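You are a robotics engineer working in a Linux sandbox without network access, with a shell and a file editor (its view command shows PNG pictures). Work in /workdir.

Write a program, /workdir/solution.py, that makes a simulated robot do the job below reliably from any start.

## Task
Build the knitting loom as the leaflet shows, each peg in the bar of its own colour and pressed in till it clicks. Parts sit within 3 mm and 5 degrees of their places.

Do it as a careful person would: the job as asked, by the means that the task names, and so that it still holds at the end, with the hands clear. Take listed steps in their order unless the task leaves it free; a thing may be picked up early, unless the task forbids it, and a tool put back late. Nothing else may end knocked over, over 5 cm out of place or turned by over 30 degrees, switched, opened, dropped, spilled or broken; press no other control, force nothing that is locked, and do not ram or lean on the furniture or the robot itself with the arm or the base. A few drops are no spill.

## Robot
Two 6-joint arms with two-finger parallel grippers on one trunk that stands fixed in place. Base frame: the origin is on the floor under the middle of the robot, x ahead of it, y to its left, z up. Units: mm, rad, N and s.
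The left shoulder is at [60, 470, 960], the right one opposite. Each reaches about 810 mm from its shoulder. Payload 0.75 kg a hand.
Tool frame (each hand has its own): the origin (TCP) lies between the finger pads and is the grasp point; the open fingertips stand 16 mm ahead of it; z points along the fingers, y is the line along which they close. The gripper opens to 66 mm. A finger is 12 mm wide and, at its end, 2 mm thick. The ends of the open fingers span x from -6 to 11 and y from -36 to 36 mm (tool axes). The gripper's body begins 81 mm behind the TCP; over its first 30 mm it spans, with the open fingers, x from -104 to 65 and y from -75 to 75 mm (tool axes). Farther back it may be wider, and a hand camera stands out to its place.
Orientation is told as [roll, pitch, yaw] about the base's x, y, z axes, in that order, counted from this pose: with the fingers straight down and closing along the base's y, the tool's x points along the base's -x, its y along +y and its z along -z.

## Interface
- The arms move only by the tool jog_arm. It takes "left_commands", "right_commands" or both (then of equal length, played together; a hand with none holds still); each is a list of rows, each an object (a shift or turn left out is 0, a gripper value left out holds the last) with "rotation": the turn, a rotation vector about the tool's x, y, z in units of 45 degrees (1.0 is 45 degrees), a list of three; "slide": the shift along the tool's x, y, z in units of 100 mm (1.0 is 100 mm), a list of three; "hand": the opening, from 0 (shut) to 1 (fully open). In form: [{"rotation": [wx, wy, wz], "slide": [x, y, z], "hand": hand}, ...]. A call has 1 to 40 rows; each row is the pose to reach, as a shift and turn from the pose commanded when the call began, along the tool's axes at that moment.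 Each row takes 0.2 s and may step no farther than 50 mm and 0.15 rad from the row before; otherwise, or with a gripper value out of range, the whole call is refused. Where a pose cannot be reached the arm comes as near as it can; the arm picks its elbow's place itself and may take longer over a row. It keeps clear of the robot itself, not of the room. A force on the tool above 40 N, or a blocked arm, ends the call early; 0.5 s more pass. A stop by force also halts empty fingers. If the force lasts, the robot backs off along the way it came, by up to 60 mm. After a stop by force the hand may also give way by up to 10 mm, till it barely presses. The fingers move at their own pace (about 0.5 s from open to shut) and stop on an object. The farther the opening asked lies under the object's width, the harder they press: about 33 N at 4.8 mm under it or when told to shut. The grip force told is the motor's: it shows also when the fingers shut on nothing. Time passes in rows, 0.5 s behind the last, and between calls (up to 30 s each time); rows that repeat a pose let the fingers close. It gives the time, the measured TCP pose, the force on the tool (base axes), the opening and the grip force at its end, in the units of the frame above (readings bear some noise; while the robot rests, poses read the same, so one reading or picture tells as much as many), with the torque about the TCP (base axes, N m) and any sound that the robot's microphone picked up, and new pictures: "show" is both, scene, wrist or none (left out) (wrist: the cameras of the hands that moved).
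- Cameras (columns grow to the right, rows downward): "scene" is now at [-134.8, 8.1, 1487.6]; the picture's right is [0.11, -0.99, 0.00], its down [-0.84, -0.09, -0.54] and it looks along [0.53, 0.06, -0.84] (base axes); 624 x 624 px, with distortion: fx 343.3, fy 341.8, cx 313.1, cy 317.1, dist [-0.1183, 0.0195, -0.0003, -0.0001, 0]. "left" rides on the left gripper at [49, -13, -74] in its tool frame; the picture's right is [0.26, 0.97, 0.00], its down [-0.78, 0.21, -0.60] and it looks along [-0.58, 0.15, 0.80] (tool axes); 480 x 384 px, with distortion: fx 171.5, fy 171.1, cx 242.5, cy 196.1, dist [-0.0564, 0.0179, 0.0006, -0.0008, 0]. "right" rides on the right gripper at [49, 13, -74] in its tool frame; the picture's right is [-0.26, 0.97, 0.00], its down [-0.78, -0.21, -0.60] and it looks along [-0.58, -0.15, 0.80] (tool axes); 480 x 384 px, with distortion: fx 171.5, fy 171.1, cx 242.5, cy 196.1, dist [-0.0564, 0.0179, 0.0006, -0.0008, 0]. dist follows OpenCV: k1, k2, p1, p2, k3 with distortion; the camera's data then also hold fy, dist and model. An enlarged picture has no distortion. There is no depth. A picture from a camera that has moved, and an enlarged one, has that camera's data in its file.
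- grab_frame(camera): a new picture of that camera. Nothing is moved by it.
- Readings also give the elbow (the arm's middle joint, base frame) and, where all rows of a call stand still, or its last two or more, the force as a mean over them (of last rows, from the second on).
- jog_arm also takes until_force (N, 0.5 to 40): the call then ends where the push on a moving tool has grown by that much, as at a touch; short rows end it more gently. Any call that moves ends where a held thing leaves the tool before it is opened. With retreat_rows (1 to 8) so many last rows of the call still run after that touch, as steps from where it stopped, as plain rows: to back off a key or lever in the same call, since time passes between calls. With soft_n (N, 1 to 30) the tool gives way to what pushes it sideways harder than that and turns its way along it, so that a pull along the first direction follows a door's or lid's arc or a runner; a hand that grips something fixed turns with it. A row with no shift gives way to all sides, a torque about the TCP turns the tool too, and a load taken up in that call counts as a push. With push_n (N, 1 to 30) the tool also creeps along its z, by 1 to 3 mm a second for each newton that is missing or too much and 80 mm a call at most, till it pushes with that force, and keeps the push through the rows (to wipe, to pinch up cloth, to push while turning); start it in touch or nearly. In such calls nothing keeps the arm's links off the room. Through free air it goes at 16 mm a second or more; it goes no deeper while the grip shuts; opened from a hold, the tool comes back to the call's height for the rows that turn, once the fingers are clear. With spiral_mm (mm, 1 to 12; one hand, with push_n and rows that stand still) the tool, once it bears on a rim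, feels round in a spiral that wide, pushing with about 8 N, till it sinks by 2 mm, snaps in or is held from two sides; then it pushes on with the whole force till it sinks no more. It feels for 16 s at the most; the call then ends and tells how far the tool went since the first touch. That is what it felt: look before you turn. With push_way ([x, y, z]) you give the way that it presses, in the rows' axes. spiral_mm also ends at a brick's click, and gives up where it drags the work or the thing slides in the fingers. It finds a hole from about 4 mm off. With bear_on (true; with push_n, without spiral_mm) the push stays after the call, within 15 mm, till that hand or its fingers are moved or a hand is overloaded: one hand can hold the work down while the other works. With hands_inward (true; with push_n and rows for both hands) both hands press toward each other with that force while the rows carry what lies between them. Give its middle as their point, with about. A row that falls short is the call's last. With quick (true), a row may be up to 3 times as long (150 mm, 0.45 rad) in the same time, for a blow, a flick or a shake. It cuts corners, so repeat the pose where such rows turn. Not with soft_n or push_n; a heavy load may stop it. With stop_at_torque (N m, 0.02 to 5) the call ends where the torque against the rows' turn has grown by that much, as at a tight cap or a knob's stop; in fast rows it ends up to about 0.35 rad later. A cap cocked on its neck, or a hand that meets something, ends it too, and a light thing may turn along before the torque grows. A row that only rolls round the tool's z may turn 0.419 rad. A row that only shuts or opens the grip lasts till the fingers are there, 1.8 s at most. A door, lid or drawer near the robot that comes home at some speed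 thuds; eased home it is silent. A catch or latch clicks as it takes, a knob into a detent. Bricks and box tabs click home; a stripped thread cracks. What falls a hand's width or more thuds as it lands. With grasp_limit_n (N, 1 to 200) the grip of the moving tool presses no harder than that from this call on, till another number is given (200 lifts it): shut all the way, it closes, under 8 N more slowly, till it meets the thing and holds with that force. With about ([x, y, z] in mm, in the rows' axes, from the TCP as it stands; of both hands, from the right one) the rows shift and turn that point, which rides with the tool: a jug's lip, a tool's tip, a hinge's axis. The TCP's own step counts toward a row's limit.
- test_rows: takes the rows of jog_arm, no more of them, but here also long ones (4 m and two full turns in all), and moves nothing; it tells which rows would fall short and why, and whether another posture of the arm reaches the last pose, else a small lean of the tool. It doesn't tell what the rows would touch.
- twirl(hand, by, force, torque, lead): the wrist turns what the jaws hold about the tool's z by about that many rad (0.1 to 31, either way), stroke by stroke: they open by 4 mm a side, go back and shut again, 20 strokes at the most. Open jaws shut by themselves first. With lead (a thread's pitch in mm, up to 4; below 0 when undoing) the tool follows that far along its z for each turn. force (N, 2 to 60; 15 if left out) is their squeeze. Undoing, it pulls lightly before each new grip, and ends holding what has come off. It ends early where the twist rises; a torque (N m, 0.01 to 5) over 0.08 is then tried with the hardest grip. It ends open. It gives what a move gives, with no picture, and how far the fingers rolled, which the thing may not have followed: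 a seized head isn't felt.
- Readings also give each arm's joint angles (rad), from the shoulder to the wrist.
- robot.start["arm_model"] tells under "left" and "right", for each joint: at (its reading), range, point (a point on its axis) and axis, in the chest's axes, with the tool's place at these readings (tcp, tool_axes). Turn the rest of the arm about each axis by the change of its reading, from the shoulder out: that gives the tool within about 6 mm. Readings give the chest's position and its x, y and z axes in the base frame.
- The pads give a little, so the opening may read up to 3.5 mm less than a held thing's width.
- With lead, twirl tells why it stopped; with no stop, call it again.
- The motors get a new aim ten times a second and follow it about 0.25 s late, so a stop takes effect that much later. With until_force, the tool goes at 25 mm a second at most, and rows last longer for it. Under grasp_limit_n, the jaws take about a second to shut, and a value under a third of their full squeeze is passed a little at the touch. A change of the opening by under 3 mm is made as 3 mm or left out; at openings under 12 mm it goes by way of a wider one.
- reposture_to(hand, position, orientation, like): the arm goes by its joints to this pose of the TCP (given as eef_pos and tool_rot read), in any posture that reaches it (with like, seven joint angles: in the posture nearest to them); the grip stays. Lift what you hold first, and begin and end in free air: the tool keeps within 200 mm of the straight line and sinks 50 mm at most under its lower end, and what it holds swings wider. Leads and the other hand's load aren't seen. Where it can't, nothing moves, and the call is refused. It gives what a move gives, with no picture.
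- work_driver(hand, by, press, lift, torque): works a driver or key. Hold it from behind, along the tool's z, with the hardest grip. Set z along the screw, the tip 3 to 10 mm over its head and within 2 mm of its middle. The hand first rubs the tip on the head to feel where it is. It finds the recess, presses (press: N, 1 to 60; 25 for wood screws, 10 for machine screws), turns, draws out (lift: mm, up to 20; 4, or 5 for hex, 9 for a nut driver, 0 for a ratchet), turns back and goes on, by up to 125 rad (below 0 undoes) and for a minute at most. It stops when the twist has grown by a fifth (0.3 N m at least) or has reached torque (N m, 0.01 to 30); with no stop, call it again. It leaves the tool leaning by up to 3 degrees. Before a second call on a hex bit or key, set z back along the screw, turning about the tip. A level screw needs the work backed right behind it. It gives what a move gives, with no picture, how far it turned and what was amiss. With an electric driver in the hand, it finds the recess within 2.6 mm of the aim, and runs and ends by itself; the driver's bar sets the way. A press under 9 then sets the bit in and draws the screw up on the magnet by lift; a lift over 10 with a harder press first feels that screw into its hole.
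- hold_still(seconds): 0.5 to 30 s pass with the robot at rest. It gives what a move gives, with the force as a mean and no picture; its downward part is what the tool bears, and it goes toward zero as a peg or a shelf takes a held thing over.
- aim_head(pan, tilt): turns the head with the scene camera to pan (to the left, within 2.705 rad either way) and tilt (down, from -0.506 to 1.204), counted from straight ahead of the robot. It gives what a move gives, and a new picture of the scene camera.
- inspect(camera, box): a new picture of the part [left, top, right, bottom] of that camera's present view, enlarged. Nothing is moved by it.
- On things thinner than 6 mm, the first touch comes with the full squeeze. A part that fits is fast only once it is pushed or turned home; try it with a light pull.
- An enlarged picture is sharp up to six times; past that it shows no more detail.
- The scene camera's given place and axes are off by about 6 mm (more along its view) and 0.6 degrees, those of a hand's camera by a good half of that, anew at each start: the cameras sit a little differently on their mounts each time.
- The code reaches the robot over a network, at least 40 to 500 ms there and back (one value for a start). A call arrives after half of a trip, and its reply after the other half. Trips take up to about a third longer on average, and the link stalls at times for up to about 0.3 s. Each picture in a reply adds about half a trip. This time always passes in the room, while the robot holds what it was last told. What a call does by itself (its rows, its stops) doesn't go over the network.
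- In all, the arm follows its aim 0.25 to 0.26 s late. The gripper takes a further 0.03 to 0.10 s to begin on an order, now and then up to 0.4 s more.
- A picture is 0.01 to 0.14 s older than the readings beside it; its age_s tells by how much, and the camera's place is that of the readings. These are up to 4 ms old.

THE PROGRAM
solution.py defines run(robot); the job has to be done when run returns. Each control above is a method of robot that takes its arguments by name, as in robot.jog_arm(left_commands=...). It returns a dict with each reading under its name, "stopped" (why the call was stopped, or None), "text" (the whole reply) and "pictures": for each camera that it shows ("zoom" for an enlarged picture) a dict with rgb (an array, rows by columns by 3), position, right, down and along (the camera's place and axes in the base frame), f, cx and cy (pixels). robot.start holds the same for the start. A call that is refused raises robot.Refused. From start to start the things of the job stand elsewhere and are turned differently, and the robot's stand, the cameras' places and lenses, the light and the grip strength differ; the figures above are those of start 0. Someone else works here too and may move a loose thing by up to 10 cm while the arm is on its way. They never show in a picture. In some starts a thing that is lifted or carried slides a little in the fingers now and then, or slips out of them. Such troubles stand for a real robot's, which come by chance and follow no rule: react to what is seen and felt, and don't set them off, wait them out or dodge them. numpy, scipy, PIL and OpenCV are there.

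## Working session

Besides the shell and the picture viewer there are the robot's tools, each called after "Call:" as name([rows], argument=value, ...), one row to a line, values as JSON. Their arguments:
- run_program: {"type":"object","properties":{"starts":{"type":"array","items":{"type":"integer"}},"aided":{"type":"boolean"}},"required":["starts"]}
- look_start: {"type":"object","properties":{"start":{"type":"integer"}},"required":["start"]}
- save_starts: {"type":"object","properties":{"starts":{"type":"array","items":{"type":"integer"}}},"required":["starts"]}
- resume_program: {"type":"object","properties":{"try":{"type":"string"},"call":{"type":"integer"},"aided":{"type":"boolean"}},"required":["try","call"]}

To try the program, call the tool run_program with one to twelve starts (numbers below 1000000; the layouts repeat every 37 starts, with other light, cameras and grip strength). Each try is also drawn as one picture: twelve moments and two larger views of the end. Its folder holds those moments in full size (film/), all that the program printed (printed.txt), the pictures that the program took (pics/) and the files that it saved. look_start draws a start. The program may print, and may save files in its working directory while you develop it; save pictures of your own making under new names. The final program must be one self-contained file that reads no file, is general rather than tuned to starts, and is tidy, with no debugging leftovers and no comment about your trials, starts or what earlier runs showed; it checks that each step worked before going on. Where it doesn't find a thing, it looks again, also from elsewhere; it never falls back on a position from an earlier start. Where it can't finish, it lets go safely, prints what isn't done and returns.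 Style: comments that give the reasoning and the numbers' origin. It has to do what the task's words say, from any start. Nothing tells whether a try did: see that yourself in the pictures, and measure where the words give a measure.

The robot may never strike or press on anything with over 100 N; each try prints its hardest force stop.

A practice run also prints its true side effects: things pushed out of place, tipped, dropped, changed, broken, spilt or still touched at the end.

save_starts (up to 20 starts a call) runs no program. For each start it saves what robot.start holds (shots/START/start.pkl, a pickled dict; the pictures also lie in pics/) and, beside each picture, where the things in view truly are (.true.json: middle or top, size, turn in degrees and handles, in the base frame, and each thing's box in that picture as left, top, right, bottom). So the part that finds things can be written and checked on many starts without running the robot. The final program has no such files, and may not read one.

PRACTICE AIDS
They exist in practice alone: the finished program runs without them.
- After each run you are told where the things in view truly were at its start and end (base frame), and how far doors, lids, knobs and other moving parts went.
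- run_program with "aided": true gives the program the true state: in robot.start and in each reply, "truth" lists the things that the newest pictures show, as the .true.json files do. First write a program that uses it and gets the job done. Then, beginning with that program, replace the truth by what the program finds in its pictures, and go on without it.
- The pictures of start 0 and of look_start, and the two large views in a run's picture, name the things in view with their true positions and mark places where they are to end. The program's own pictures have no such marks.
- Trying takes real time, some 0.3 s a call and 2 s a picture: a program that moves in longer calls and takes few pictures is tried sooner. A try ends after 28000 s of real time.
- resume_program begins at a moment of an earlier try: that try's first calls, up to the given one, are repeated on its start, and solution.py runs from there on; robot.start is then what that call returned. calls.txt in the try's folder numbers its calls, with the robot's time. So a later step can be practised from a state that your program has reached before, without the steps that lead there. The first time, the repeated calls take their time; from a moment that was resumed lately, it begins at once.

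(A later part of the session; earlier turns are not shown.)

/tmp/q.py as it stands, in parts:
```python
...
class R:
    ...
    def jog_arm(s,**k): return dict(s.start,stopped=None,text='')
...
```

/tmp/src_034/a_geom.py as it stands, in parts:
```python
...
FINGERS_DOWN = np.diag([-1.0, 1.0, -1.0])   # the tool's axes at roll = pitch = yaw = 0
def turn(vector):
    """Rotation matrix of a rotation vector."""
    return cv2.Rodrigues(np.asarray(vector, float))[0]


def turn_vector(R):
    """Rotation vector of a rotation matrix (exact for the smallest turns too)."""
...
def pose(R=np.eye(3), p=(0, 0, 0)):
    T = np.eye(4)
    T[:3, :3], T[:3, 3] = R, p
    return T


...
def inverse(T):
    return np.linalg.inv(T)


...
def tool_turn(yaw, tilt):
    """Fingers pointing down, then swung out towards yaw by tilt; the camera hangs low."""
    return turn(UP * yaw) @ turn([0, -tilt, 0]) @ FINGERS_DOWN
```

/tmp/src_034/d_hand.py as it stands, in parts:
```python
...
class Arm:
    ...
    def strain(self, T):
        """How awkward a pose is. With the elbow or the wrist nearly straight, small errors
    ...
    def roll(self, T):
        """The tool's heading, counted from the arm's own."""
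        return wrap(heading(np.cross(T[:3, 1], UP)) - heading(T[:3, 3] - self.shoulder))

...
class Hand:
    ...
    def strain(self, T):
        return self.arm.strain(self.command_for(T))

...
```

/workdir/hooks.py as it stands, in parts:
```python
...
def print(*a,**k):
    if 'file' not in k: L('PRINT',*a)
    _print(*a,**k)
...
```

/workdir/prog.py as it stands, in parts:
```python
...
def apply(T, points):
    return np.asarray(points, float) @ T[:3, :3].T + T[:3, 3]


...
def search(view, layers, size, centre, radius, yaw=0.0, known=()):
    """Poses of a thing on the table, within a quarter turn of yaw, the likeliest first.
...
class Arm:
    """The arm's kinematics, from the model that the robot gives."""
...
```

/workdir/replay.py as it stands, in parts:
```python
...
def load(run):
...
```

Call:
resume_program(try="034_start83", call=390, aided=true)

```text
start 83: the program ran to its end; ended at 665 s after 6 calls; force stops 0; side effects: none; picture: runs/035_start83/film.png
truly, at the start (base frame, mm): loom bar middle [428.0, 169.0, 749.0], turned -4.0 degrees; loom bar middle [441.0, 68.0, 749.0], turned -19.0 degrees; loom bar middle [303.0, 186.0, 749.0], turned 86.0 degrees; loom bar middle [572.0, 166.0, 749.0], turned 58.0 degrees; loom peg middle [412.0, -59.0, 770.0], turned 85.0 degrees; loom peg middle [519.0, -68.0, 770.0], turned 85.0 degrees; loom peg middle [379.0, -18.0, 770.0], turned 85.0 degrees; loom peg middle [487.0, -27.0, 770.0], turned 85.0 degrees; loom peg middle [451.0, -24.0, 770.0], turned 85.0 degrees; loom peg middle [559.0, -33.0, 770.0], turned 85.0 degrees; loom peg middle [484.0, -65.0, 770.0], turned 85.0 degrees; loom peg middle [555.0, -71.0, 770.0], turned 85.0 degrees; loom peg middle [415.0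, -21.0, 770.0], turned 85.0 degrees; loom peg middle [448.0, -62.0, 770.0], turned 85.0 degrees; loom peg middle [523.0, -30.0, 770.0], turned 85.0 degrees; loom peg middle [376.0, -56.0, 770.0], turned 85.0 degrees
truly, at the end (base frame, mm): loom bar middle [397.0, 145.0, 749.0], turned -20.0 degrees; loom bar middle [369.0, 60.0, 749.0], turned -20.0 degrees; loom bar middle [341.0, 118.0, 749.0], turned 72.0 degrees; loom bar middle [425.0, 87.0, 749.0], turned 72.0 degrees; loom peg middle [355.0, 160.0, 768.0], turned 146.0 degrees; loom peg middle [323.0, 40.0, 746.0], turned -66.0 degrees; loom peg middle [411.0, 44.0, 768.0], turned 88.0 degrees; loom peg middle [327.0, 75.0, 768.0], turned 96.0 degrees; loom peg middle [440.0, 130.0, 768.0], turned 99.0 degrees; loom peg middle [412.0, 140.0, 768.0], turned 70.0 degrees; loom peg middle [482.0, -62.0, 770.0], turned 84.0 degrees; loom peg middle [553.0, -70.0, 770.0], turned 84.0 degrees; loom peg middle [415.0, -17.0, 770.0], turned 84.0 degrees; loom peg middle [447.0, -58.0, 770.0], turned 84.0 degrees; loom peg middle [522.0, -28.0, 770.0], turned 84.0 degrees; loom peg middle [375.0, -50.0, 770.0], turned 84.0 degrees
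[307.1  24.6 801.9] [1.276, 0.937, 0.0, 1.07, -0.571, 1.463, -0.962] [215.7, -340.5, 1131.6] [140.0, 204.8, 1088.9]
{'stopped': 'None', 'text': 'every row is in reach', 'every row is in reach': '', 'truth': "[{'name': 'loom bar', 'centre': [397.0, 144.0, 749.0], 'size': [132.0, 20.0, 18.0], 'yaw': -18.0, 'tilt': 0, 'foot_top_z': [740.0, 758.0]}, {'name': 'loom bar', 'centre': [368.0, 58.0, 749.0], 'size': [132.0, 20.0, 18.0], 'yaw': -19.0, 'tilt': 0, 'foot_top_z': [740.0, 758.0]}, {'name': 'loom bar', 'centre': [340.0, 115.0, 749.0], 'size': [132.0, 20.0, 18.0], 'yaw': 72.0, 'tilt': 0, 'foot_top_z': [740.0, 758.0]}, {'name': 'loom bar', 'centre': [425.0, 87.0, 749.0], 'size': [132.0, 20.0, 18.0], 'yaw': 72.0, 'tilt': 0, 'foot_top_z': [740.0, 758.0]}, {'name': 'loom peg', 'centre': [354.0, 158.0, 768.0], 'size': [13.0, 13.0, 48.0], 'yaw': 148.0, 'tilt': 0, 'foot_top_z': [744.0, 792.0]}, {'name': ", 'pictures': '{}'}
{'stopped': 'None', 'text': 'every row is in reach', 'every row is in reach': '', 'truth': "[{'name': 'loom bar', 'centre': [397.0, 144.0, 749.0], 'size': [132.0, 20.0, 18.0], 'yaw': -18.0, 'tilt': 0, 'foot_top_z': [740.0, 758.0]}, {'name': 'loom bar', 'centre': [368.0, 58.0, 749.0], 'size': [132.0, 20.0, 18.0], 'yaw': -19.0, 'tilt': 0, 'foot_top_z': [740.0, 758.0]}, {'name': 'loom bar', 'centre': [340.0, 115.0, 749.0], 'size': [132.0, 20.0, 18.0], 'yaw': 72.0, 'tilt': 0, 'foot_top_z': [740.0, 758.0]}, {'name': 'loom bar', 'centre': [425.0, 87.0, 749.0], 'size': [132.0, 20.0, 18.0], 'y", 'pictures': '{}'}
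-40 [307.   28.  758.4] [1.276, 1.021, 0.0, 1.066, -0.576, 1.407, -0.927] None ['clock: 660.3', 'head pan, tilt: [0.098, 0.902]']
40 [306.7  31.2 780. ] [1.274, 0.977, 0.0, 1.079, -0.576, 1.449, -0.951] None ['clock: 661.7', 'head pan, tilt: [0.098, 0.902]']
40 [306.5  33.  817.6] [1.274, 0.911, 0.0, 1.077, -0.574, 1.517, -0.997] None ['clock: 663.1', 'head pan, tilt: [0.098, 0.902]']
-40 [308.   26.6 803.8] [1.274, 0.929, 0.0, 1.08, -0.572, 1.461, -0.96] None ['clock: 664.5', 'head pan, tilt: [0.098, 0.902]']
```

```bash
cd /workdir; cat src/a_geom.py > solution.py; cat >> solution.py <<'E'
np.set_printoptions(suppress=True,precision=2,linewidth=170)
def run(robot):
    def rd(r):
        a,b,c=r['left_tool_rot']; return pose(turn([0,0,c])@turn([0,b,0])@turn([a,0,0])@FINGERS_DOWN,r['left_eef_pos'])
    r=robot.start; T=rd(r)
    rows=lambda d,n:[{'slide':(T[:3,:3].T@np.array(d)*(i+1)/n/100).tolist()} for i in range(n)]
    for d in((0,0,80),(0,0,150),(-20,0,0),(-60,0,0),(0,-40,0),(-15,-5,60)):
        t=robot.test_rows(left_commands=rows(d,8)); print(d,t['text'][:400])
    for d in((0,0,60),(0,0,-60),(-60,0,0),(60,0,0)):
        r=robot.jog_arm(left_commands=rows(d,4)); print(d,rd(r)[:3,3],r['left_joint angles'],r['stopped'],[l for l in r['text'].split('\n') if not l.startswith(('left','right','chest'))])
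E
```

```text
(no output)
```

Call:
resume_program(try="034_start83", call=390, aided=true)

```text
start 83: the program ran to its end; ended at 664 s after 10 calls; force stops 0; side effects: none; picture: runs/036_start83/film.png
truly, at the start (base frame, mm): loom bar middle [428.0, 169.0, 749.0], turned -4.0 degrees; loom bar middle [441.0, 68.0, 749.0], turned -19.0 degrees; loom bar middle [303.0, 186.0, 749.0], turned 86.0 degrees; loom bar middle [572.0, 166.0, 749.0], turned 58.0 degrees; loom peg middle [412.0, -59.0, 770.0], turned 85.0 degrees; loom peg middle [519.0, -68.0, 770.0], turned 85.0 degrees; loom peg middle [379.0, -18.0, 770.0], turned 85.0 degrees; loom peg middle [487.0, -27.0, 770.0], turned 85.0 degrees; loom peg middle [451.0, -24.0, 770.0], turned 85.0 degrees; loom peg middle [559.0, -33.0, 770.0], turned 85.0 degrees; loom peg middle [484.0, -65.0, 770.0], turned 85.0 degrees; loom peg middle [555.0, -71.0, 770.0], turned 85.0 degrees; loom peg middle [415.0, -21.0, 770.0], turned 85.0 degrees; loom peg middle [448.0, -62.0, 770.0], turned 85.0 degrees; loom peg middle [523.0, -30.0, 770.0], turned 85.0 degrees; loom peg middle [376.0, -56.0, 770.0], turned 85.0 degrees
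truly, at the end (base frame, mm): loom bar middle [397.0, 144.0, 749.0], turned -18.0 degrees; loom bar middle [368.0, 58.0, 749.0], turned -19.0 degrees; loom bar middle [340.0, 115.0, 749.0], turned 72.0 degrees; loom bar middle [425.0, 87.0, 749.0], turned 72.0 degrees; loom peg middle [354.0, 158.0, 768.0], turned 148.0 degrees; loom peg middle [323.0, 40.0, 746.0], turned -66.0 degrees; loom peg middle [411.0, 44.0, 768.0], turned 90.0 degrees; loom peg middle [326.0, 73.0, 768.0], turned 97.0 degrees; loom peg middle [440.0, 130.0, 768.0], turned 101.0 degrees; loom peg middle [411.0, 139.0, 768.0], turned 72.0 degrees; loom peg middle [482.0, -62.0, 770.0], turned 84.0 degrees; loom peg middle [553.0, -70.0, 770.0], turned 84.0 degrees; loom peg middle [415.0, -17.0, 770.0], turned 84.0 degrees; loom peg middle [447.0, -58.0, 770.0], turned 84.0 degrees; loom peg middle [522.0, -28.0, 770.0], turned 84.0 degrees; loom peg middle [375.0, -50.0, 770.0], turned 84.0 degrees
(0, 0, 80) every row is in reach
(0, 0, 150) every row is in reach
(-20, 0, 0) left hand would fall short: row 2, 3, 4, 5, 6, 7, 8 (row 2: the arm would meet the robot's body; short by 5.0 mm and 0.0 rad; no clear posture reaches the last pose from here; it does with the tool turned by [-0.227, 0.035, -0.105] rad about the base axes)
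(-60, 0, 0) left hand would fall short: row 1, 2, 3, 4, 5, 6, 7, 8 (row 1: the arm would meet the robot's body; short by 7.0 mm and 0.0 rad; no clear posture reaches the last pose from here; it does with the tool turned by [-0.227, 0.035, -0.105] rad about the base axes)
(0, -40, 0) every row is in reach
(-15, -5, 60) every row is in reach
(0, 0, 60) [306.8  30.8 835.9] [1.274, 0.888, 0.0, 1.054, -0.571, 1.552, -1.021] None ['clock: 660.7', 'head pan, tilt: [0.098, 0.902]']
(0, 0, -60) [307.5  26.1 802.3] [1.274, 0.932, 0.0, 1.079, -0.571, 1.459, -0.96] None ['clock: 662.1', 'head pan, tilt: [0.098, 0.902]']
(-60, 0, 0) [307.6  26.2 801.9] [1.274, 0.934, 0.0, 1.08, -0.572, 1.457, -0.96] None ['clock: 662.9', 'head pan, tilt: [0.098, 0.902]']
(60, 0, 0) [364.9  27.2 796.4] [1.176, 1.021, 0.0, 0.922, -0.595, 1.468, -1.075] None ['clock: 664.3', 'head pan, tilt: [0.098, 0.902]']
```

```bash
cd /workdir; cat src/a_geom.py > solution.py; cat >> solution.py <<'E'
import pickle
def run(robot):
    def rd(r):
        a,b,c=r['left_tool_rot']; return pose(turn([0,0,c])@turn([0,b,0])@turn([a,0,0])@FINGERS_DOWN,r['left_eef_pos'])
    T=rd(robot.start); rng=np.random.default_rng(0); out=[]
    for i in range(260):
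        R=tool_turn(rng.uniform(-2.8,1.2),rng.choice([-.62,-.62,-.3,0,.3,.6,.95])); y=rng.uniform(-60,260); z=rng.choice([755,800,850])
        Ts=[pose(R,(x,y,z)) for x in np.linspace(420,147,40)]
        rows=[{'slide':((inverse(T)@P)[:3,3]/100).tolist(),'rotation':(turn_vector(inverse(T)@P)/(np.pi/4)).tolist()} for P in Ts]
        try: out.append((Ts,robot.test_rows(left_commands=rows)['text']))
        except robot.Refused as e: print(str(e)[:100])
    pickle.dump(out,open('keep.pkl','wb'))
E
```

```text
(no output)
```

Call:
run_program(starts=[0], aided=true)

```text
start 0: the program ran to its end; ended at 89 s after 260 calls; force stops 0; side effects: none; picture: runs/037_start0/film.png
truly, at the start (base frame, mm): loom bar middle [474.0, 150.0, 749.0], turned -15.0 degrees; loom bar middle [476.0, 72.0, 749.0], turned -2.0 degrees; loom bar middle [304.0, 123.0, 749.0], turned 87.0 degrees; loom bar middle [624.0, 114.0, 749.0], turned 85.0 degrees; loom peg middle [442.0, -87.0, 770.0], turned 92.0 degrees; loom peg middle [550.0, -83.0, 770.0], turned 92.0 degrees; loom peg middle [405.0, -50.0, 770.0], turned 92.0 degrees; loom peg middle [513.0, -47.0, 770.0], turned 92.0 degrees; loom peg middle [477.0, -48.0, 770.0], turned 92.0 degrees; loom peg middle [585.0, -44.0, 770.0], turned 92.0 degrees; loom peg middle [514.0, -85.0, 770.0], turned 92.0 degrees; loom peg middle [586.0, -82.0, 770.0], turned 92.0 degrees; loom peg middle [441.0, -49.0, 770.0], turned 92.0 degrees; loom peg middle [478.0, -86.0, 770.0], turned 92.0 degrees; loom peg middle [549.0, -46.0, 770.0], turned 92.0 degrees; loom peg middle [406.0, -88.0, 770.0], turned 92.0 degrees
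truly, at the end (base frame, mm): loom bar middle [474.0, 150.0, 749.0], turned -15.0 degrees; loom bar middle [476.0, 72.0, 749.0], turned -2.0 degrees; loom bar middle [304.0, 123.0, 749.0], turned 87.0 degrees; loom bar middle [624.0, 114.0, 749.0], turned 85.0 degrees; loom peg middle [442.0, -87.0, 770.0], turned 92.0 degrees; loom peg middle [550.0, -83.0, 770.0], turned 92.0 degrees; loom peg middle [405.0, -50.0, 770.0], turned 92.0 degrees; loom peg middle [513.0, -47.0, 770.0], turned 92.0 degrees; loom peg middle [477.0, -48.0, 770.0], turned 92.0 degrees; loom peg middle [585.0, -44.0, 770.0], turned 92.0 degrees; loom peg middle [514.0, -85.0, 770.0], turned 92.0 degrees; loom peg middle [586.0, -82.0, 770.0], turned 92.0 degrees; loom peg middle [441.0, -49.0, 770.0], turned 92.0 degrees; loom peg middle [478.0, -86.0, 770.0], turned 92.0 degrees; loom peg middle [549.0, -46.0, 770.0], turned 92.0 degrees; loom peg middle [406.0, -88.0, 770.0], turned 92.0 degrees
```

```bash
cd /workdir; cat > /tmp/a.py <<'E'
exec(open('/workdir/prog.py').read())
import pickle,re
np.set_printoptions(suppress=True,precision=2,linewidth=170)
D=pickle.load(open('runs/037_start0/keep.pkl','rb')); n=0; rows=[]
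from collections import Counter; C=Counter()
for Ts,t in D:
    m=re.search(r'short: row ([\d, ]*).*?\(row \d+: (.*?);',t)
    if not m: C['ok']+=1; rows.append((0,Ts[-1])); continue
    C[m[2]]+=1; k=int(m[1].split(',')[0])
    if 'body' in m[2] and k>1: rows.append((1,Ts[k-1]))
print(C)
import cv2
im=np.full((600,1200,3),255,np.uint8)
for j,P in enumerate([(0,0,-200),(0,0,-100),(-80,0,-100)]):
  for bad,T in rows:
    p=apply(T,P); cv2.circle(im,(int(j*400+p[0]),int(400-p[1])),3,(0,0,255) if bad else (0,160,0),-1)
  for v in range(0,400,100): cv2.line(im,(j*400+v,0),(j*400+v,600),(200,200,200))
cv2.line(im,(0,400),(1200,400),(200,200,200))
cv2.imwrite('m.png',im)
E
python3 /tmp/a.py
```

```text
Counter({"the arm would meet the robot's body": 139, 'ok': 56, 'joint 2 at its end (1 is at the shoulder)': 35, 'the arm is stretched': 12, 'joint 5 at its end (1 is at the shoulder)': 8, 'joint 6 at its end (1 is at the shoulder)': 4, "the arm can't take that pose from this posture": 3, 'joint 4, 6 at its end (1 is at the shoulder)': 3})
```

View /workdir/m.png

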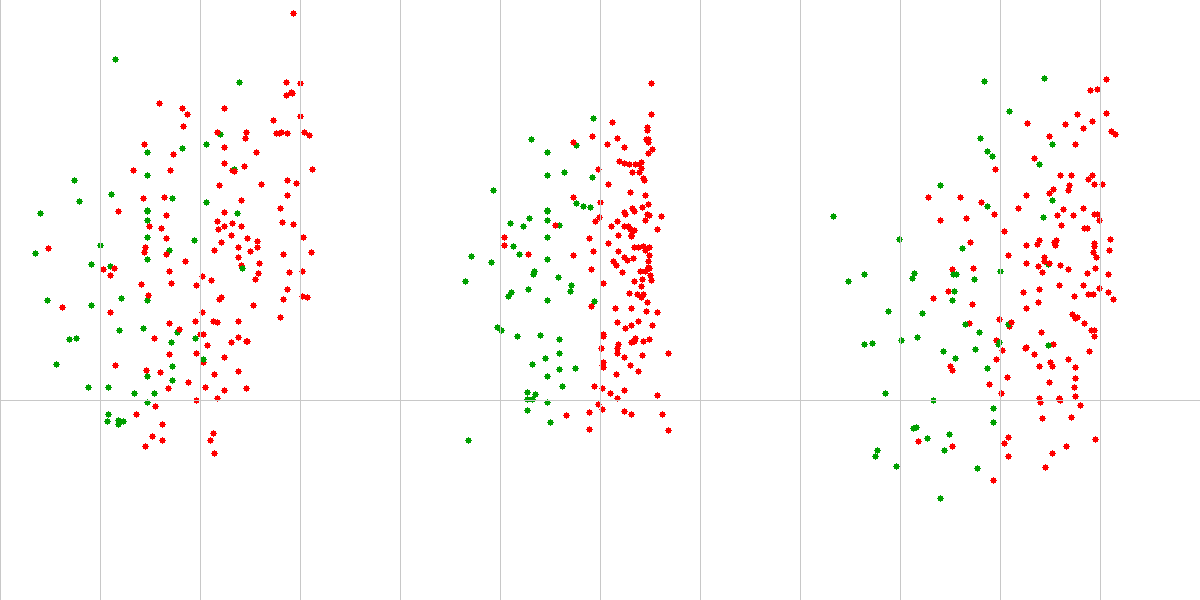

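```bash
cd /workdir; cat >> /tmp/a.py <<'E'
B=[T for b,T in rows if b]
res=[]
for px in range(-40,41,10):
  for pz in range(-160,-40,10):
    x=np.array([apply(T,(px,0,pz))[0] for T in B]); res.append((np.percentile(x,97)-np.percentile(x,30),px,pz,np.percentile(x,[30,50,90,97,100])))
for r in sorted(res,key=lambda r:r[0])[:4]: print(r)
for z in(755,800,850): print(z,np.percentile([apply(T,(0,0,-100))[0] for T in B if T[2,3]==z],[10,50,90,100]))
# joint limits seen
st=pickle.load(open(glob.glob('shots/*/start.pkl')[0],'rb')) if (glob:=__import__('glob')) else 0
arm=Arm(st,'left'); out=[]
for Ts,t in D:
    m=re.search(r'short: row ([\d, ]*).*?\(row \d+: (.*?);',t)
    if m and 'body' not in m[2]:
        k=int(m[1].split(',')[0]); T=Ts[k-1]; s=arm.strain(T)
        if s<12 and apply(T,(0,0,-100))[0]>260: print(m[2][:12],k,T[:3,3],T[:3,2],'roll %.2f strain %.1f'%(arm.roll(T),s))
E
python3 /tmp/a.py
```

```text
Counter({"the arm would meet the robot's body": 139, 'ok': 56, 'joint 2 at its end (1 is at the shoulder)': 35, 'the arm is stretched': 12, 'joint 5 at its end (1 is at the shoulder)': 8, 'joint 6 at its end (1 is at the shoulder)': 4, "the arm can't take that pose from this posture": 3, 'joint 4, 6 at its end (1 is at the shoulder)': 3})
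(np.float64(38.42285972833719), -30, -80, array([227.96, 238.66, 259.41, 266.38, 282.32]))
(np.float64(38.542147208810974), -10, -100, array([220.64, 232.71, 254.71, 259.18, 260.93]))
(np.float64(39.05200848216407), -20, -90, array([222.72, 235.13, 256.68, 261.77, 268.65]))
(np.float64(39.25049757373506), -20, -80, array([224.83, 235.42, 254.84, 264.08, 276.62]))
755 [218.59 241.17 250.04 268.43]
800 [191.86 218.68 249.48 262.75]
850 [104.74 174.33 232.59 235.24]
joint 6 at i 18 [301.   258.43 800.  ] [ 0.37 -0.72 -0.58] roll -0.38 strain 0.0
joint 6 at i 22 [273.  216.2 755. ] [ 0.01 -0.81 -0.58] roll -0.69 strain 0.0
joint 6 at i 11 [350.   247.98 800.  ] [ 0.72 -0.38 -0.58] roll 0.16 strain 0.0
joint 6 at i 13 [336.   240.13 755.  ] [ 0.28 -0.76 -0.58] roll -0.52 strain 0.0
the arm can' 1 [420.   188.81 755.  ] [ 0.63 -0.52 -0.58] roll -0.02 strain 0.0
the arm can' 1 [420.    -4.58 850.  ] [ 0.5  -0.64 -0.58] roll 0.01 strain 4.0
joint 4, 6 a 15 [322.   -55.35 850.  ] [ 0.38 -0.72 -0.58] roll 0.02 strain 3.5
```

```bash
cd /workdir; sed -n '238,262p;385,440p;462,562p' runs/034_start77/log.txt | grep -v 'choose_socket\|check_pegs\| h wide\| h close' | sed 's/ close z / /; s/\[ *-\?[0-9.]\+ \+-\?[0-9.]\+ \+-\?[0-9.]\+ \+-\?[0-9.]\+ \+-\?[0-9.]\+ \+-\?[0-9.]\+ *\]//; s/^ *//; s/ODD.*grip/grip/' | cut -c1-110
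```

```text
seek_peg pink peg True [350.51  39.53 746.09] axis [-0.63 -0.77  0.02] host None perched False (1.1s)
pick_peg c269 t441 (2, 3, -45.0, -45.0)
choose_pinch left tilt 1.55 open 21 z[ 0.  0. -1.] strain 0.1 effort 0.1 
locate  (5.5s)
v096 c274 l wide w OK  pinkpegp 167:0.55  
v097 c276 l NO  pinkpegp 158:0.37  
v098 c277 l wide w OK  pinkpegp 157:0.45  
v099 c278 l NO  pinkpegp 142:0.35  
miss 0.30 h25.6 a0.3 F[ 2. -4.  3.] w20.8 lag[-0.9  2.2 -8.3] 
v100 c280 l NO  pinkpegp 141:0.40  
v101 c281 l wide w NO  pinkpegp 120:0.35  
v102 c281 l FIRST w NO  pinkpegp 120:0.34  
PRINT Looking again: cannot make out the pink peg.
survey c281 t463
pick_peg c285 t471 (2, 3, -45.0, -45.0)
insert c430 t717 left rack
v162 c433 l wide w OK  racka 854:0.93 pinkpegp 113:0.40  grip [29.3  0.8 30. ] [-46.  -1. -34.]
v163 c435 l OK  racka 660:0.74 pinkpegp 103:0.40  grip [29.1  1.2 30. ] [-46.  -1. -34.]
miss 0.55 h32.4 a0.7 F[-0. -3.  2.] w10.4 lag[-1.2  1.9 -8.4] 
v164 c437 l OK  racka 635:0.78 pinkpegp 103:0.41  grip [29.2  1.4 29.4] [-47.  -2. -33.]
miss 0.40 h19.8 a1.1 F[ 1. -3.  2.] w10.4 lag[-1.3  2.  -8.7] 
v165 c439 l OK  racka 576:0.80  grip [29.   1.3 29.3] [-47.  -2. -33.]
miss 1.21 h15.0 a0.6 F[-4.  8. 12.] w10.4 lag[-1.3  2.  -8.7] 
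v166 c442 l NO  racka 642:0.76 pinkpegp 103:0.32  grip [29.   1.3 29.3] [-47.  -2. -33.]
v167 c443 l wide w OK  racka 668:0.84 pinkpegp 113:0.46  grip [30.6  1.2 29.2] [-48.  -2. -31.]
v168 c444 l OK  racka 635:0.74 pinkpegp 104:0.43  grip [30.4  1.5 28.8] [-48.  -2. -31.]
miss 1.56 h17.7 a2.6 F[ 1. -3.  4.] w10.4 lag[-1.2  2.1 -8.4] 
v169 c446 l NO  racka 682:0.77 pinkpegp 106:0.38  grip [30.4  1.5 28.8] [-48.  -2. -31.]
v170 c447 l wide w OK  racka 712:0.82 pinkpegp 109:0.43  grip [29.5  1.6 30. ] [-47.  -3. -32.]
v171 c448 l NO  racka 674:0.74 pinkpegp 109:0.37  grip [29.5  1.6 30. ] [-47.  -3. -32.]
miss 1.44 h19.8 a1.0 F[ 1. -2.  3.] w10.4 lag[-1.   2.4 -8.7] 
v172 c450 l NO  racka 665:0.75 pinkpegp 109:0.37  grip [29.5  1.6 30. ] [-47.  -3. -32.]
v173 c451 l wide w NO  racka 689:0.82 pinkpegp 111:0.37  grip [29.5  1.6 30. ] [-47.  -3. -32.]
seek_held 127:0.42 [32.92  2.05 23.06] x[-17.62  -2.09  54.48] z[-54.36  -3.78 -17.73] w10.4 (0.3s)
v174 c451 l FIRST w OK  racka 690:0.82 pinkpegp 120:0.45  grip [33.1  2.4 22. ] [-54.  -5. -18.]
v175 c452 l NO  racka 652:0.74 pinkpegp 107:0.09  grip [33.1  2.4 22. ] [-54.  -5. -18.]
miss 8.82 h19.9 a16.6 F[ 1. -3.  3.] w10.4 lag[-1.1  2.4 -8.4] 
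v176 c454 l NO  racka 724:0.64 pinkpegp 122:0.39  grip [33.1  2.4 22. ] [-54.  -5. -18.]
v177 c455 l wide w NO  racka 703:0.72 pinkpegp 121:0.40  grip [33.1  2.4 22. ] [-54.  -5. -18.]
seek_held 131:0.58 [32.62  1.27 12.77] x[ 1.13 -2.68 57.23] z[-57.19  -3.42   0.97] w10.4 (0.3s)
v178 c455 l FIRST w OK  racka 696:0.72 pinkpegp 131:0.58  grip [32.8  1.1 13.5] [-57.  -3.  -1.]
v179 c456 l OK  racka 687:0.68 pinkpegp 130:0.47  grip [33.   0.8 13.1] [-57.  -2.  -2.]
miss 8.39 h17.9 a16.5 F[ 0. -3.  2.] w10.4 lag[-1.   2.4 -7.4] 
v180 c458 l OK  racka 813:0.63 pinkpegp 136:0.44  grip [33.   0.9 13.3] [-57.  -3.  -2.]
miss 4.39 h29.5 a1.9 F[ 0. -0.  9.] w10.4 lag[ -1.4   3.8 -13. ] 
v181 c460 l OK  racka 794:0.65 pinkpegp 135:0.47  grip [33.   1.  13.7] [-57.  -3.  -3.]
miss 3.32 h28.9 a1.7 F[ 0. -1. 12.] w10.4 lag[ -1.8   5.2 -17.7] 
v182 c462 l OK  racka 815:0.64 pinkpegp 134:0.45  grip [32.9  1.1 14. ] [-57.  -3.  -3.]
miss 3.71 h27.9 a1.9 F[ 1. -4. 14.] w10.4 lag[ -2.1   6.8 -22.1] 
v183 c464 l OK  racka 789:0.65 pinkpegp 135:0.45  grip [32.8  1.1 14.6] [-57.  -3.  -4.]
miss 3.03 h26.6 a1.4 F[-0. -0. 17.] w10.4 lag[ -2.4   7.9 -25.8] 
v184 c466 l OK  racka 792:0.58 pinkpegp 136:0.48  grip [32.8  1.1 14.7] [-57.  -3.  -4.]
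miss 3.01 h25.6 a0.9 F[ 0. -2. 16.] w10.4 lag[ -2.1   9.3 -29. ] 
v185 c468 l OK  racka 765:0.65 pinkpegp 133:0.46  grip [32.7  1.2 15.2] [-57.  -3.  -5.]
miss 3.43 h25.6 a1.5 F[-1. -0. 19.] w10.4 lag[ -2.1  10.9 -32.1] 
PRINT Looking again: the hand does not settle.
survey c468 t777
choose_peg_aside [361.9  205.07 745.6 ] axis [-0.92 -0.38  0.02] (1.4s)
lay c473 t785 left
locate  (3.9s)
v188 c478 l wide w OK  pinkpegp 127:0.49  grip [32.3  1.4 16.2] [-57.  -3.  -5.]
v189 c480 l wide w OK  pinkpegp 118:0.48  grip [33.2  1.4 15.8] [-57.  -3.  -5.]
miss 2.37 h9.0 a0.4 F[-1. -4.  8.] w10.4 lag[-3.   3.8 -7.8] 
v190 c482 l wide w NO  pinkpegp 104:0.33  grip [33.2  1.4 15.8] [-57.  -3.  -5.]
v201 c505 l wide w OK  pinkpegp 83:0.48  grip [30.3  2.8 -8.5] [-47.  -7.  33.]
miss 0.25 h5.8 a0.6 F[ 4. -2.  3.] w10.4 lag[-3.9  2.1 -6. ] 
v202 c507 l wide w OK  pinkpegp 77:0.58  grip [29.8  2.8 -9.3] [-46.  -7.  34.]
miss 0.49 h4.4 a0.8 F[0. 2. 8.] w10.4 lag[-3.9  2.1 -6. ] 
v203 c510 l wide w OK  pinkpegp 83:0.52  grip [29.9  2.7 -9.6] [-46.  -7.  34.]
miss 0.44 h5.6 a0.6 F[ 4. -1.  2.] w10.4 lag[-3.7  2.  -5.7] 
v204 c512 l wide w OK  pinkpegp 81:0.52  grip [ 29.7   2.7 -10. ] [-45.  -7.  34.]
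miss 0.83 h4.6 a1.0 F[-0.  2.  9.] w10.4 lag[-3.7  2.  -5.7] 
PRINT Looking again: the pink peg does not go into its place.
survey c513 t846
choose_peg_aside [304.3 172.  745.6] axis [1.   0.   0.02] (1.9s)
lay c518 t856 left
locate  (3.1s)
v207 c523 l wide w OK  pinkpegp 106:0.49  grip [29.6  2.7 -9.9] [-45.  -6.  34.]
v208 c525 l wide w NO  pinkpegp 91:0.32  grip [29.6  2.7 -9.9] [-45.  -6.  34.]
seek_held 40:0.19 [32.96  3.09 -4.6 ] x[27.6  -0.84 50.21] z[-49.87  -7.15  27.29] w10.4 (0.3s)
v209 c525 l FIRST w OK  pinkpegp 70:0.45  grip [32.8  3.3 -4.3] [-50.  -8.  27.]
miss 1.97 h-0.7 a8.9 F[ 1. -3.  3.] w10.4 lag[-4.   3.8 -7.1] 
v210 c527 l wide w OK  pinkpegp 93:0.41  grip [29.6  3.  -7. ] [-47.  -7.  32.]
miss 2.38 h10.8 a5.4 F[ 2. -3.  3.] w10.4 lag[-4.3  4.4 -7.3] 
v211 c529 l wide w OK  pinkpegp 91:0.40  grip [29.5  3.  -8.4] [-46.  -7.  33.]
miss 0.95 h6.6 a1.2 F[ 1. -3.  3.] w10.4 lag[-4.2  4.5 -7.1] 
v212 c531 l wide w OK  pinkpegp 62:0.45  grip [29.4  2.9 -8.9] [-46.  -7.  34.]
miss 1.07 h2.9 a1.8 F[-1. -2.  6.] w10.4 lag[-4.2  4.5 -7.1] 
survey c533 t885
choose_peg left [370.75  -9.08] yaw -1.00 off 0.00 tilt 0.45 (0.7s)
v215 c540 l wide w OK  tealbarb 616:0.78  
v216 c542 l OK  pinkpegp 128:0.89  
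miss 1.12 h26.9 a0.1 F[ 1. -2.  3.] w21.4 lag[-0.3  1.7 -8.3] 
v217 c544 l OK  pinkpegp 125:0.88  
miss 2.45 h0.4 a0.3 F[ 0. -2.  2.] w21.4 lag[-0.3  1.7 -8.3] 
press 16  F[-2.9  3.7 20.8] (8.4s)
press 23  F[ 1.2 -4.7 24.7] (5.6s)
press 30  F[-1.2  0.6 27.7] (5.2s)
PRINT Looking again: the pink peg did not click.
survey c551 t920
pick_peg c554 t924 (2, 2, -15.0, -45.0)
choose_pinch left tilt 0.93 open 21 z[-0.58 -0.01 -0.81] strain 0.0 effort 0.0 (0.4s)
locate  (2.5s)
v220 c559 l wide w OK  pinkpegp 176:0.58  
v221 c561 l NO  pinkpegp 158:0.40  
v222 c562 l wide w OK  pinkpegp 176:0.51  
v223 c563 l OK  pinkpegp 154:0.43  
miss 0.93 h24.5 a0.3 F[ 1. -2.  3.] w20.6 lag[-2.8  4.3 -6. ] 
v224 c565 l OK  pinkpegp 117:0.45  
miss 2.92 h-1.5 a0.5 F[-5.  3.  5.] w20.6 lag[-2.8  4.3 -6. ] 
v225 c568 l NO  pinkpegp 125:0.40  grip [25.9  0.  28.8] [-46.   0. -34.]
v226 c569 l wide w OK  pinkpegp 119:0.44  grip [26.4 -0.9 28.9] [-47.  -0. -33.]
v227 c570 l OK  pinkpegp 122:0.40  grip [26.5 -0.8 28.2] [-47.   0. -33.]
insert c570 t945 left rack
v228 c573 l wide w OK  racka 741:0.91 pinkpegp 114:0.59  grip [26.9 -0.7 27.9] [-48.  -0. -32.]
v229 c575 l OK  racka 461:0.82 pinkpegp 95:0.48  grip [26.6 -0.6 27.9] [-48.  -0. -32.]
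miss 1.08 h31.3 a0.2 F[ 2. -1.  3.] w10.6 lag[ 1.   2.4 -8.3] 
v230 c577 l OK  racka 458:0.83 pinkpegp 104:0.53  grip [26.7 -0.6 27.8] [-48.  -0. -32.]
miss 0.48 h19.3 a0.4 F[ 3. -3.  3.] w10.6 lag[ 1.1  2.7 -8.5] 
v231 c579 l OK  racka 382:0.91  grip [26.5 -0.6 27.9] [-47.  -0. -32.]
miss 1.37 h14.3 a1.0 F[-10.   9.  12.] w10.6 lag[ 1.1  2.7 -8.5] 
v232 c582 l OK  racka 447:0.88 pinkpegp 107:0.45  grip [26.9 -0.6 27.6] [-48.  -0. -32.]
miss 0.74 h19.6 a0.6 F[ 1. -3.  1.] w10.6 lag[ 0.9  2.4 -8.8] 
v233 c584 l OK  racka 432:0.89 pinkpegp 106:0.47  grip [27.  -0.6 27.4] [-48.  -0. -31.]
miss 0.73 h17.7 a0.7 F[ 2. -1.  2.] w10.6 lag[ 1.   2.4 -8.2] 
v234 c586 l OK  racka 376:0.91  grip [26.9 -0.6 27.4] [-48.  -0. -31.]
miss 0.46 h13.7 a0.6 F[-10.   8.  12.] w10.6 lag[ 1.   2.4 -8.2] 
v235 c589 l OK  racka 441:0.89 pinkpegp 105:0.42  grip [27.6 -0.3 26.7] [-49.  -1. -30.]
miss 0.37 h19.7 a1.4 F[ 2. -2.  2.] w10.6 lag[ 0.8  2.8 -8.8] 
v236 c591 l OK  racka 380:0.91  grip [27.7 -0.4 26.8] [-49.  -1. -30.]
miss 0.65 h13.3 a0.9 F[-10.   9.  12.] w10.6 lag[ 0.8  2.8 -8.8] 
v237 c594 l OK  racka 435:0.91 pinkpegp 109:0.41  grip [28.  -0.2 26.2] [-49.  -1. -29.]
miss 0.54 h19.1 a1.0 F[ 2. -2.  2.] w10.6 lag[ 0.8  2.9 -8.9] 
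v238 c596 l OK  racka 380:0.89  grip [27.8 -0.2 26.3] [-49.  -1. -29.]
miss 0.69 h13.2 a0.6 F[-7.  5. 11.] w10.6 lag[ 0.8  2.9 -8.9] 
v239 c599 l NO  racka 439:0.91 pinkpegp 105:0.33  grip [27.8 -0.2 26.3] [-49.  -1. -29.]
v240 c600 l wide w OK  racka 754:0.84 pinkpegp 113:0.52  grip [28.2  0.3 26.1] [-50.  -2. -28.]
v241 c601 l OK  racka 436:0.91 pinkpegp 107:0.41  grip [28.4  0.4 25.3] [-50.  -2. -27.]
miss 1.01 h18.9 a2.5 F[ 3. -2.  2.] w10.6 lag[ 0.7  3.  -8.9] 
v242 c603 l NO  racka 444:0.88 pinkpegp 108:0.40  grip [28.4  0.4 25.3] [-50.  -2. -27.]
v243 c604 l wide w OK  racka 743:0.82 pinkpegp 112:0.57  grip [28.3  0.6 25.7] [-50.  -3. -27.]
v244 c605 l NO  racka 432:0.90 pinkpegp 108:0.37  grip [28.3  0.6 25.7] [-50.  -3. -27.]
miss 2.26 h18.4 a1.3 F[ 2. -3.  1.] w10.4 lag[-0.3  2.7 -8.7] 
v245 c607 l OK  racka 442:0.88 pinkpegp 109:0.46  grip [28.3  0.7 25.5] [-50.  -3. -27.]
miss 1.05 h19.0 a0.2 F[ 3. -2.  2.] w10.4 lag[-0.5  2.6 -8.8] 
v246 c609 l OK  racka 440:0.89 pinkpegp 108:0.45  grip [28.3  0.8 25.6] [-50.  -3. -27.]
miss 0.63 h19.0 a0.3 F[ 2. -4.  2.] w10.4 lag[-0.8  2.6 -8.7] 
v247 c611 l OK  racka 386:0.92  grip [28.3  0.7 25.7] [-50.  -2. -27.]
miss 0.38 h13.1 a0.8 F[-9.  8. 13.] w10.4 lag[-0.8  2.6 -8.7] 
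PRINT Looking again: the pink peg does not find its hole.
```

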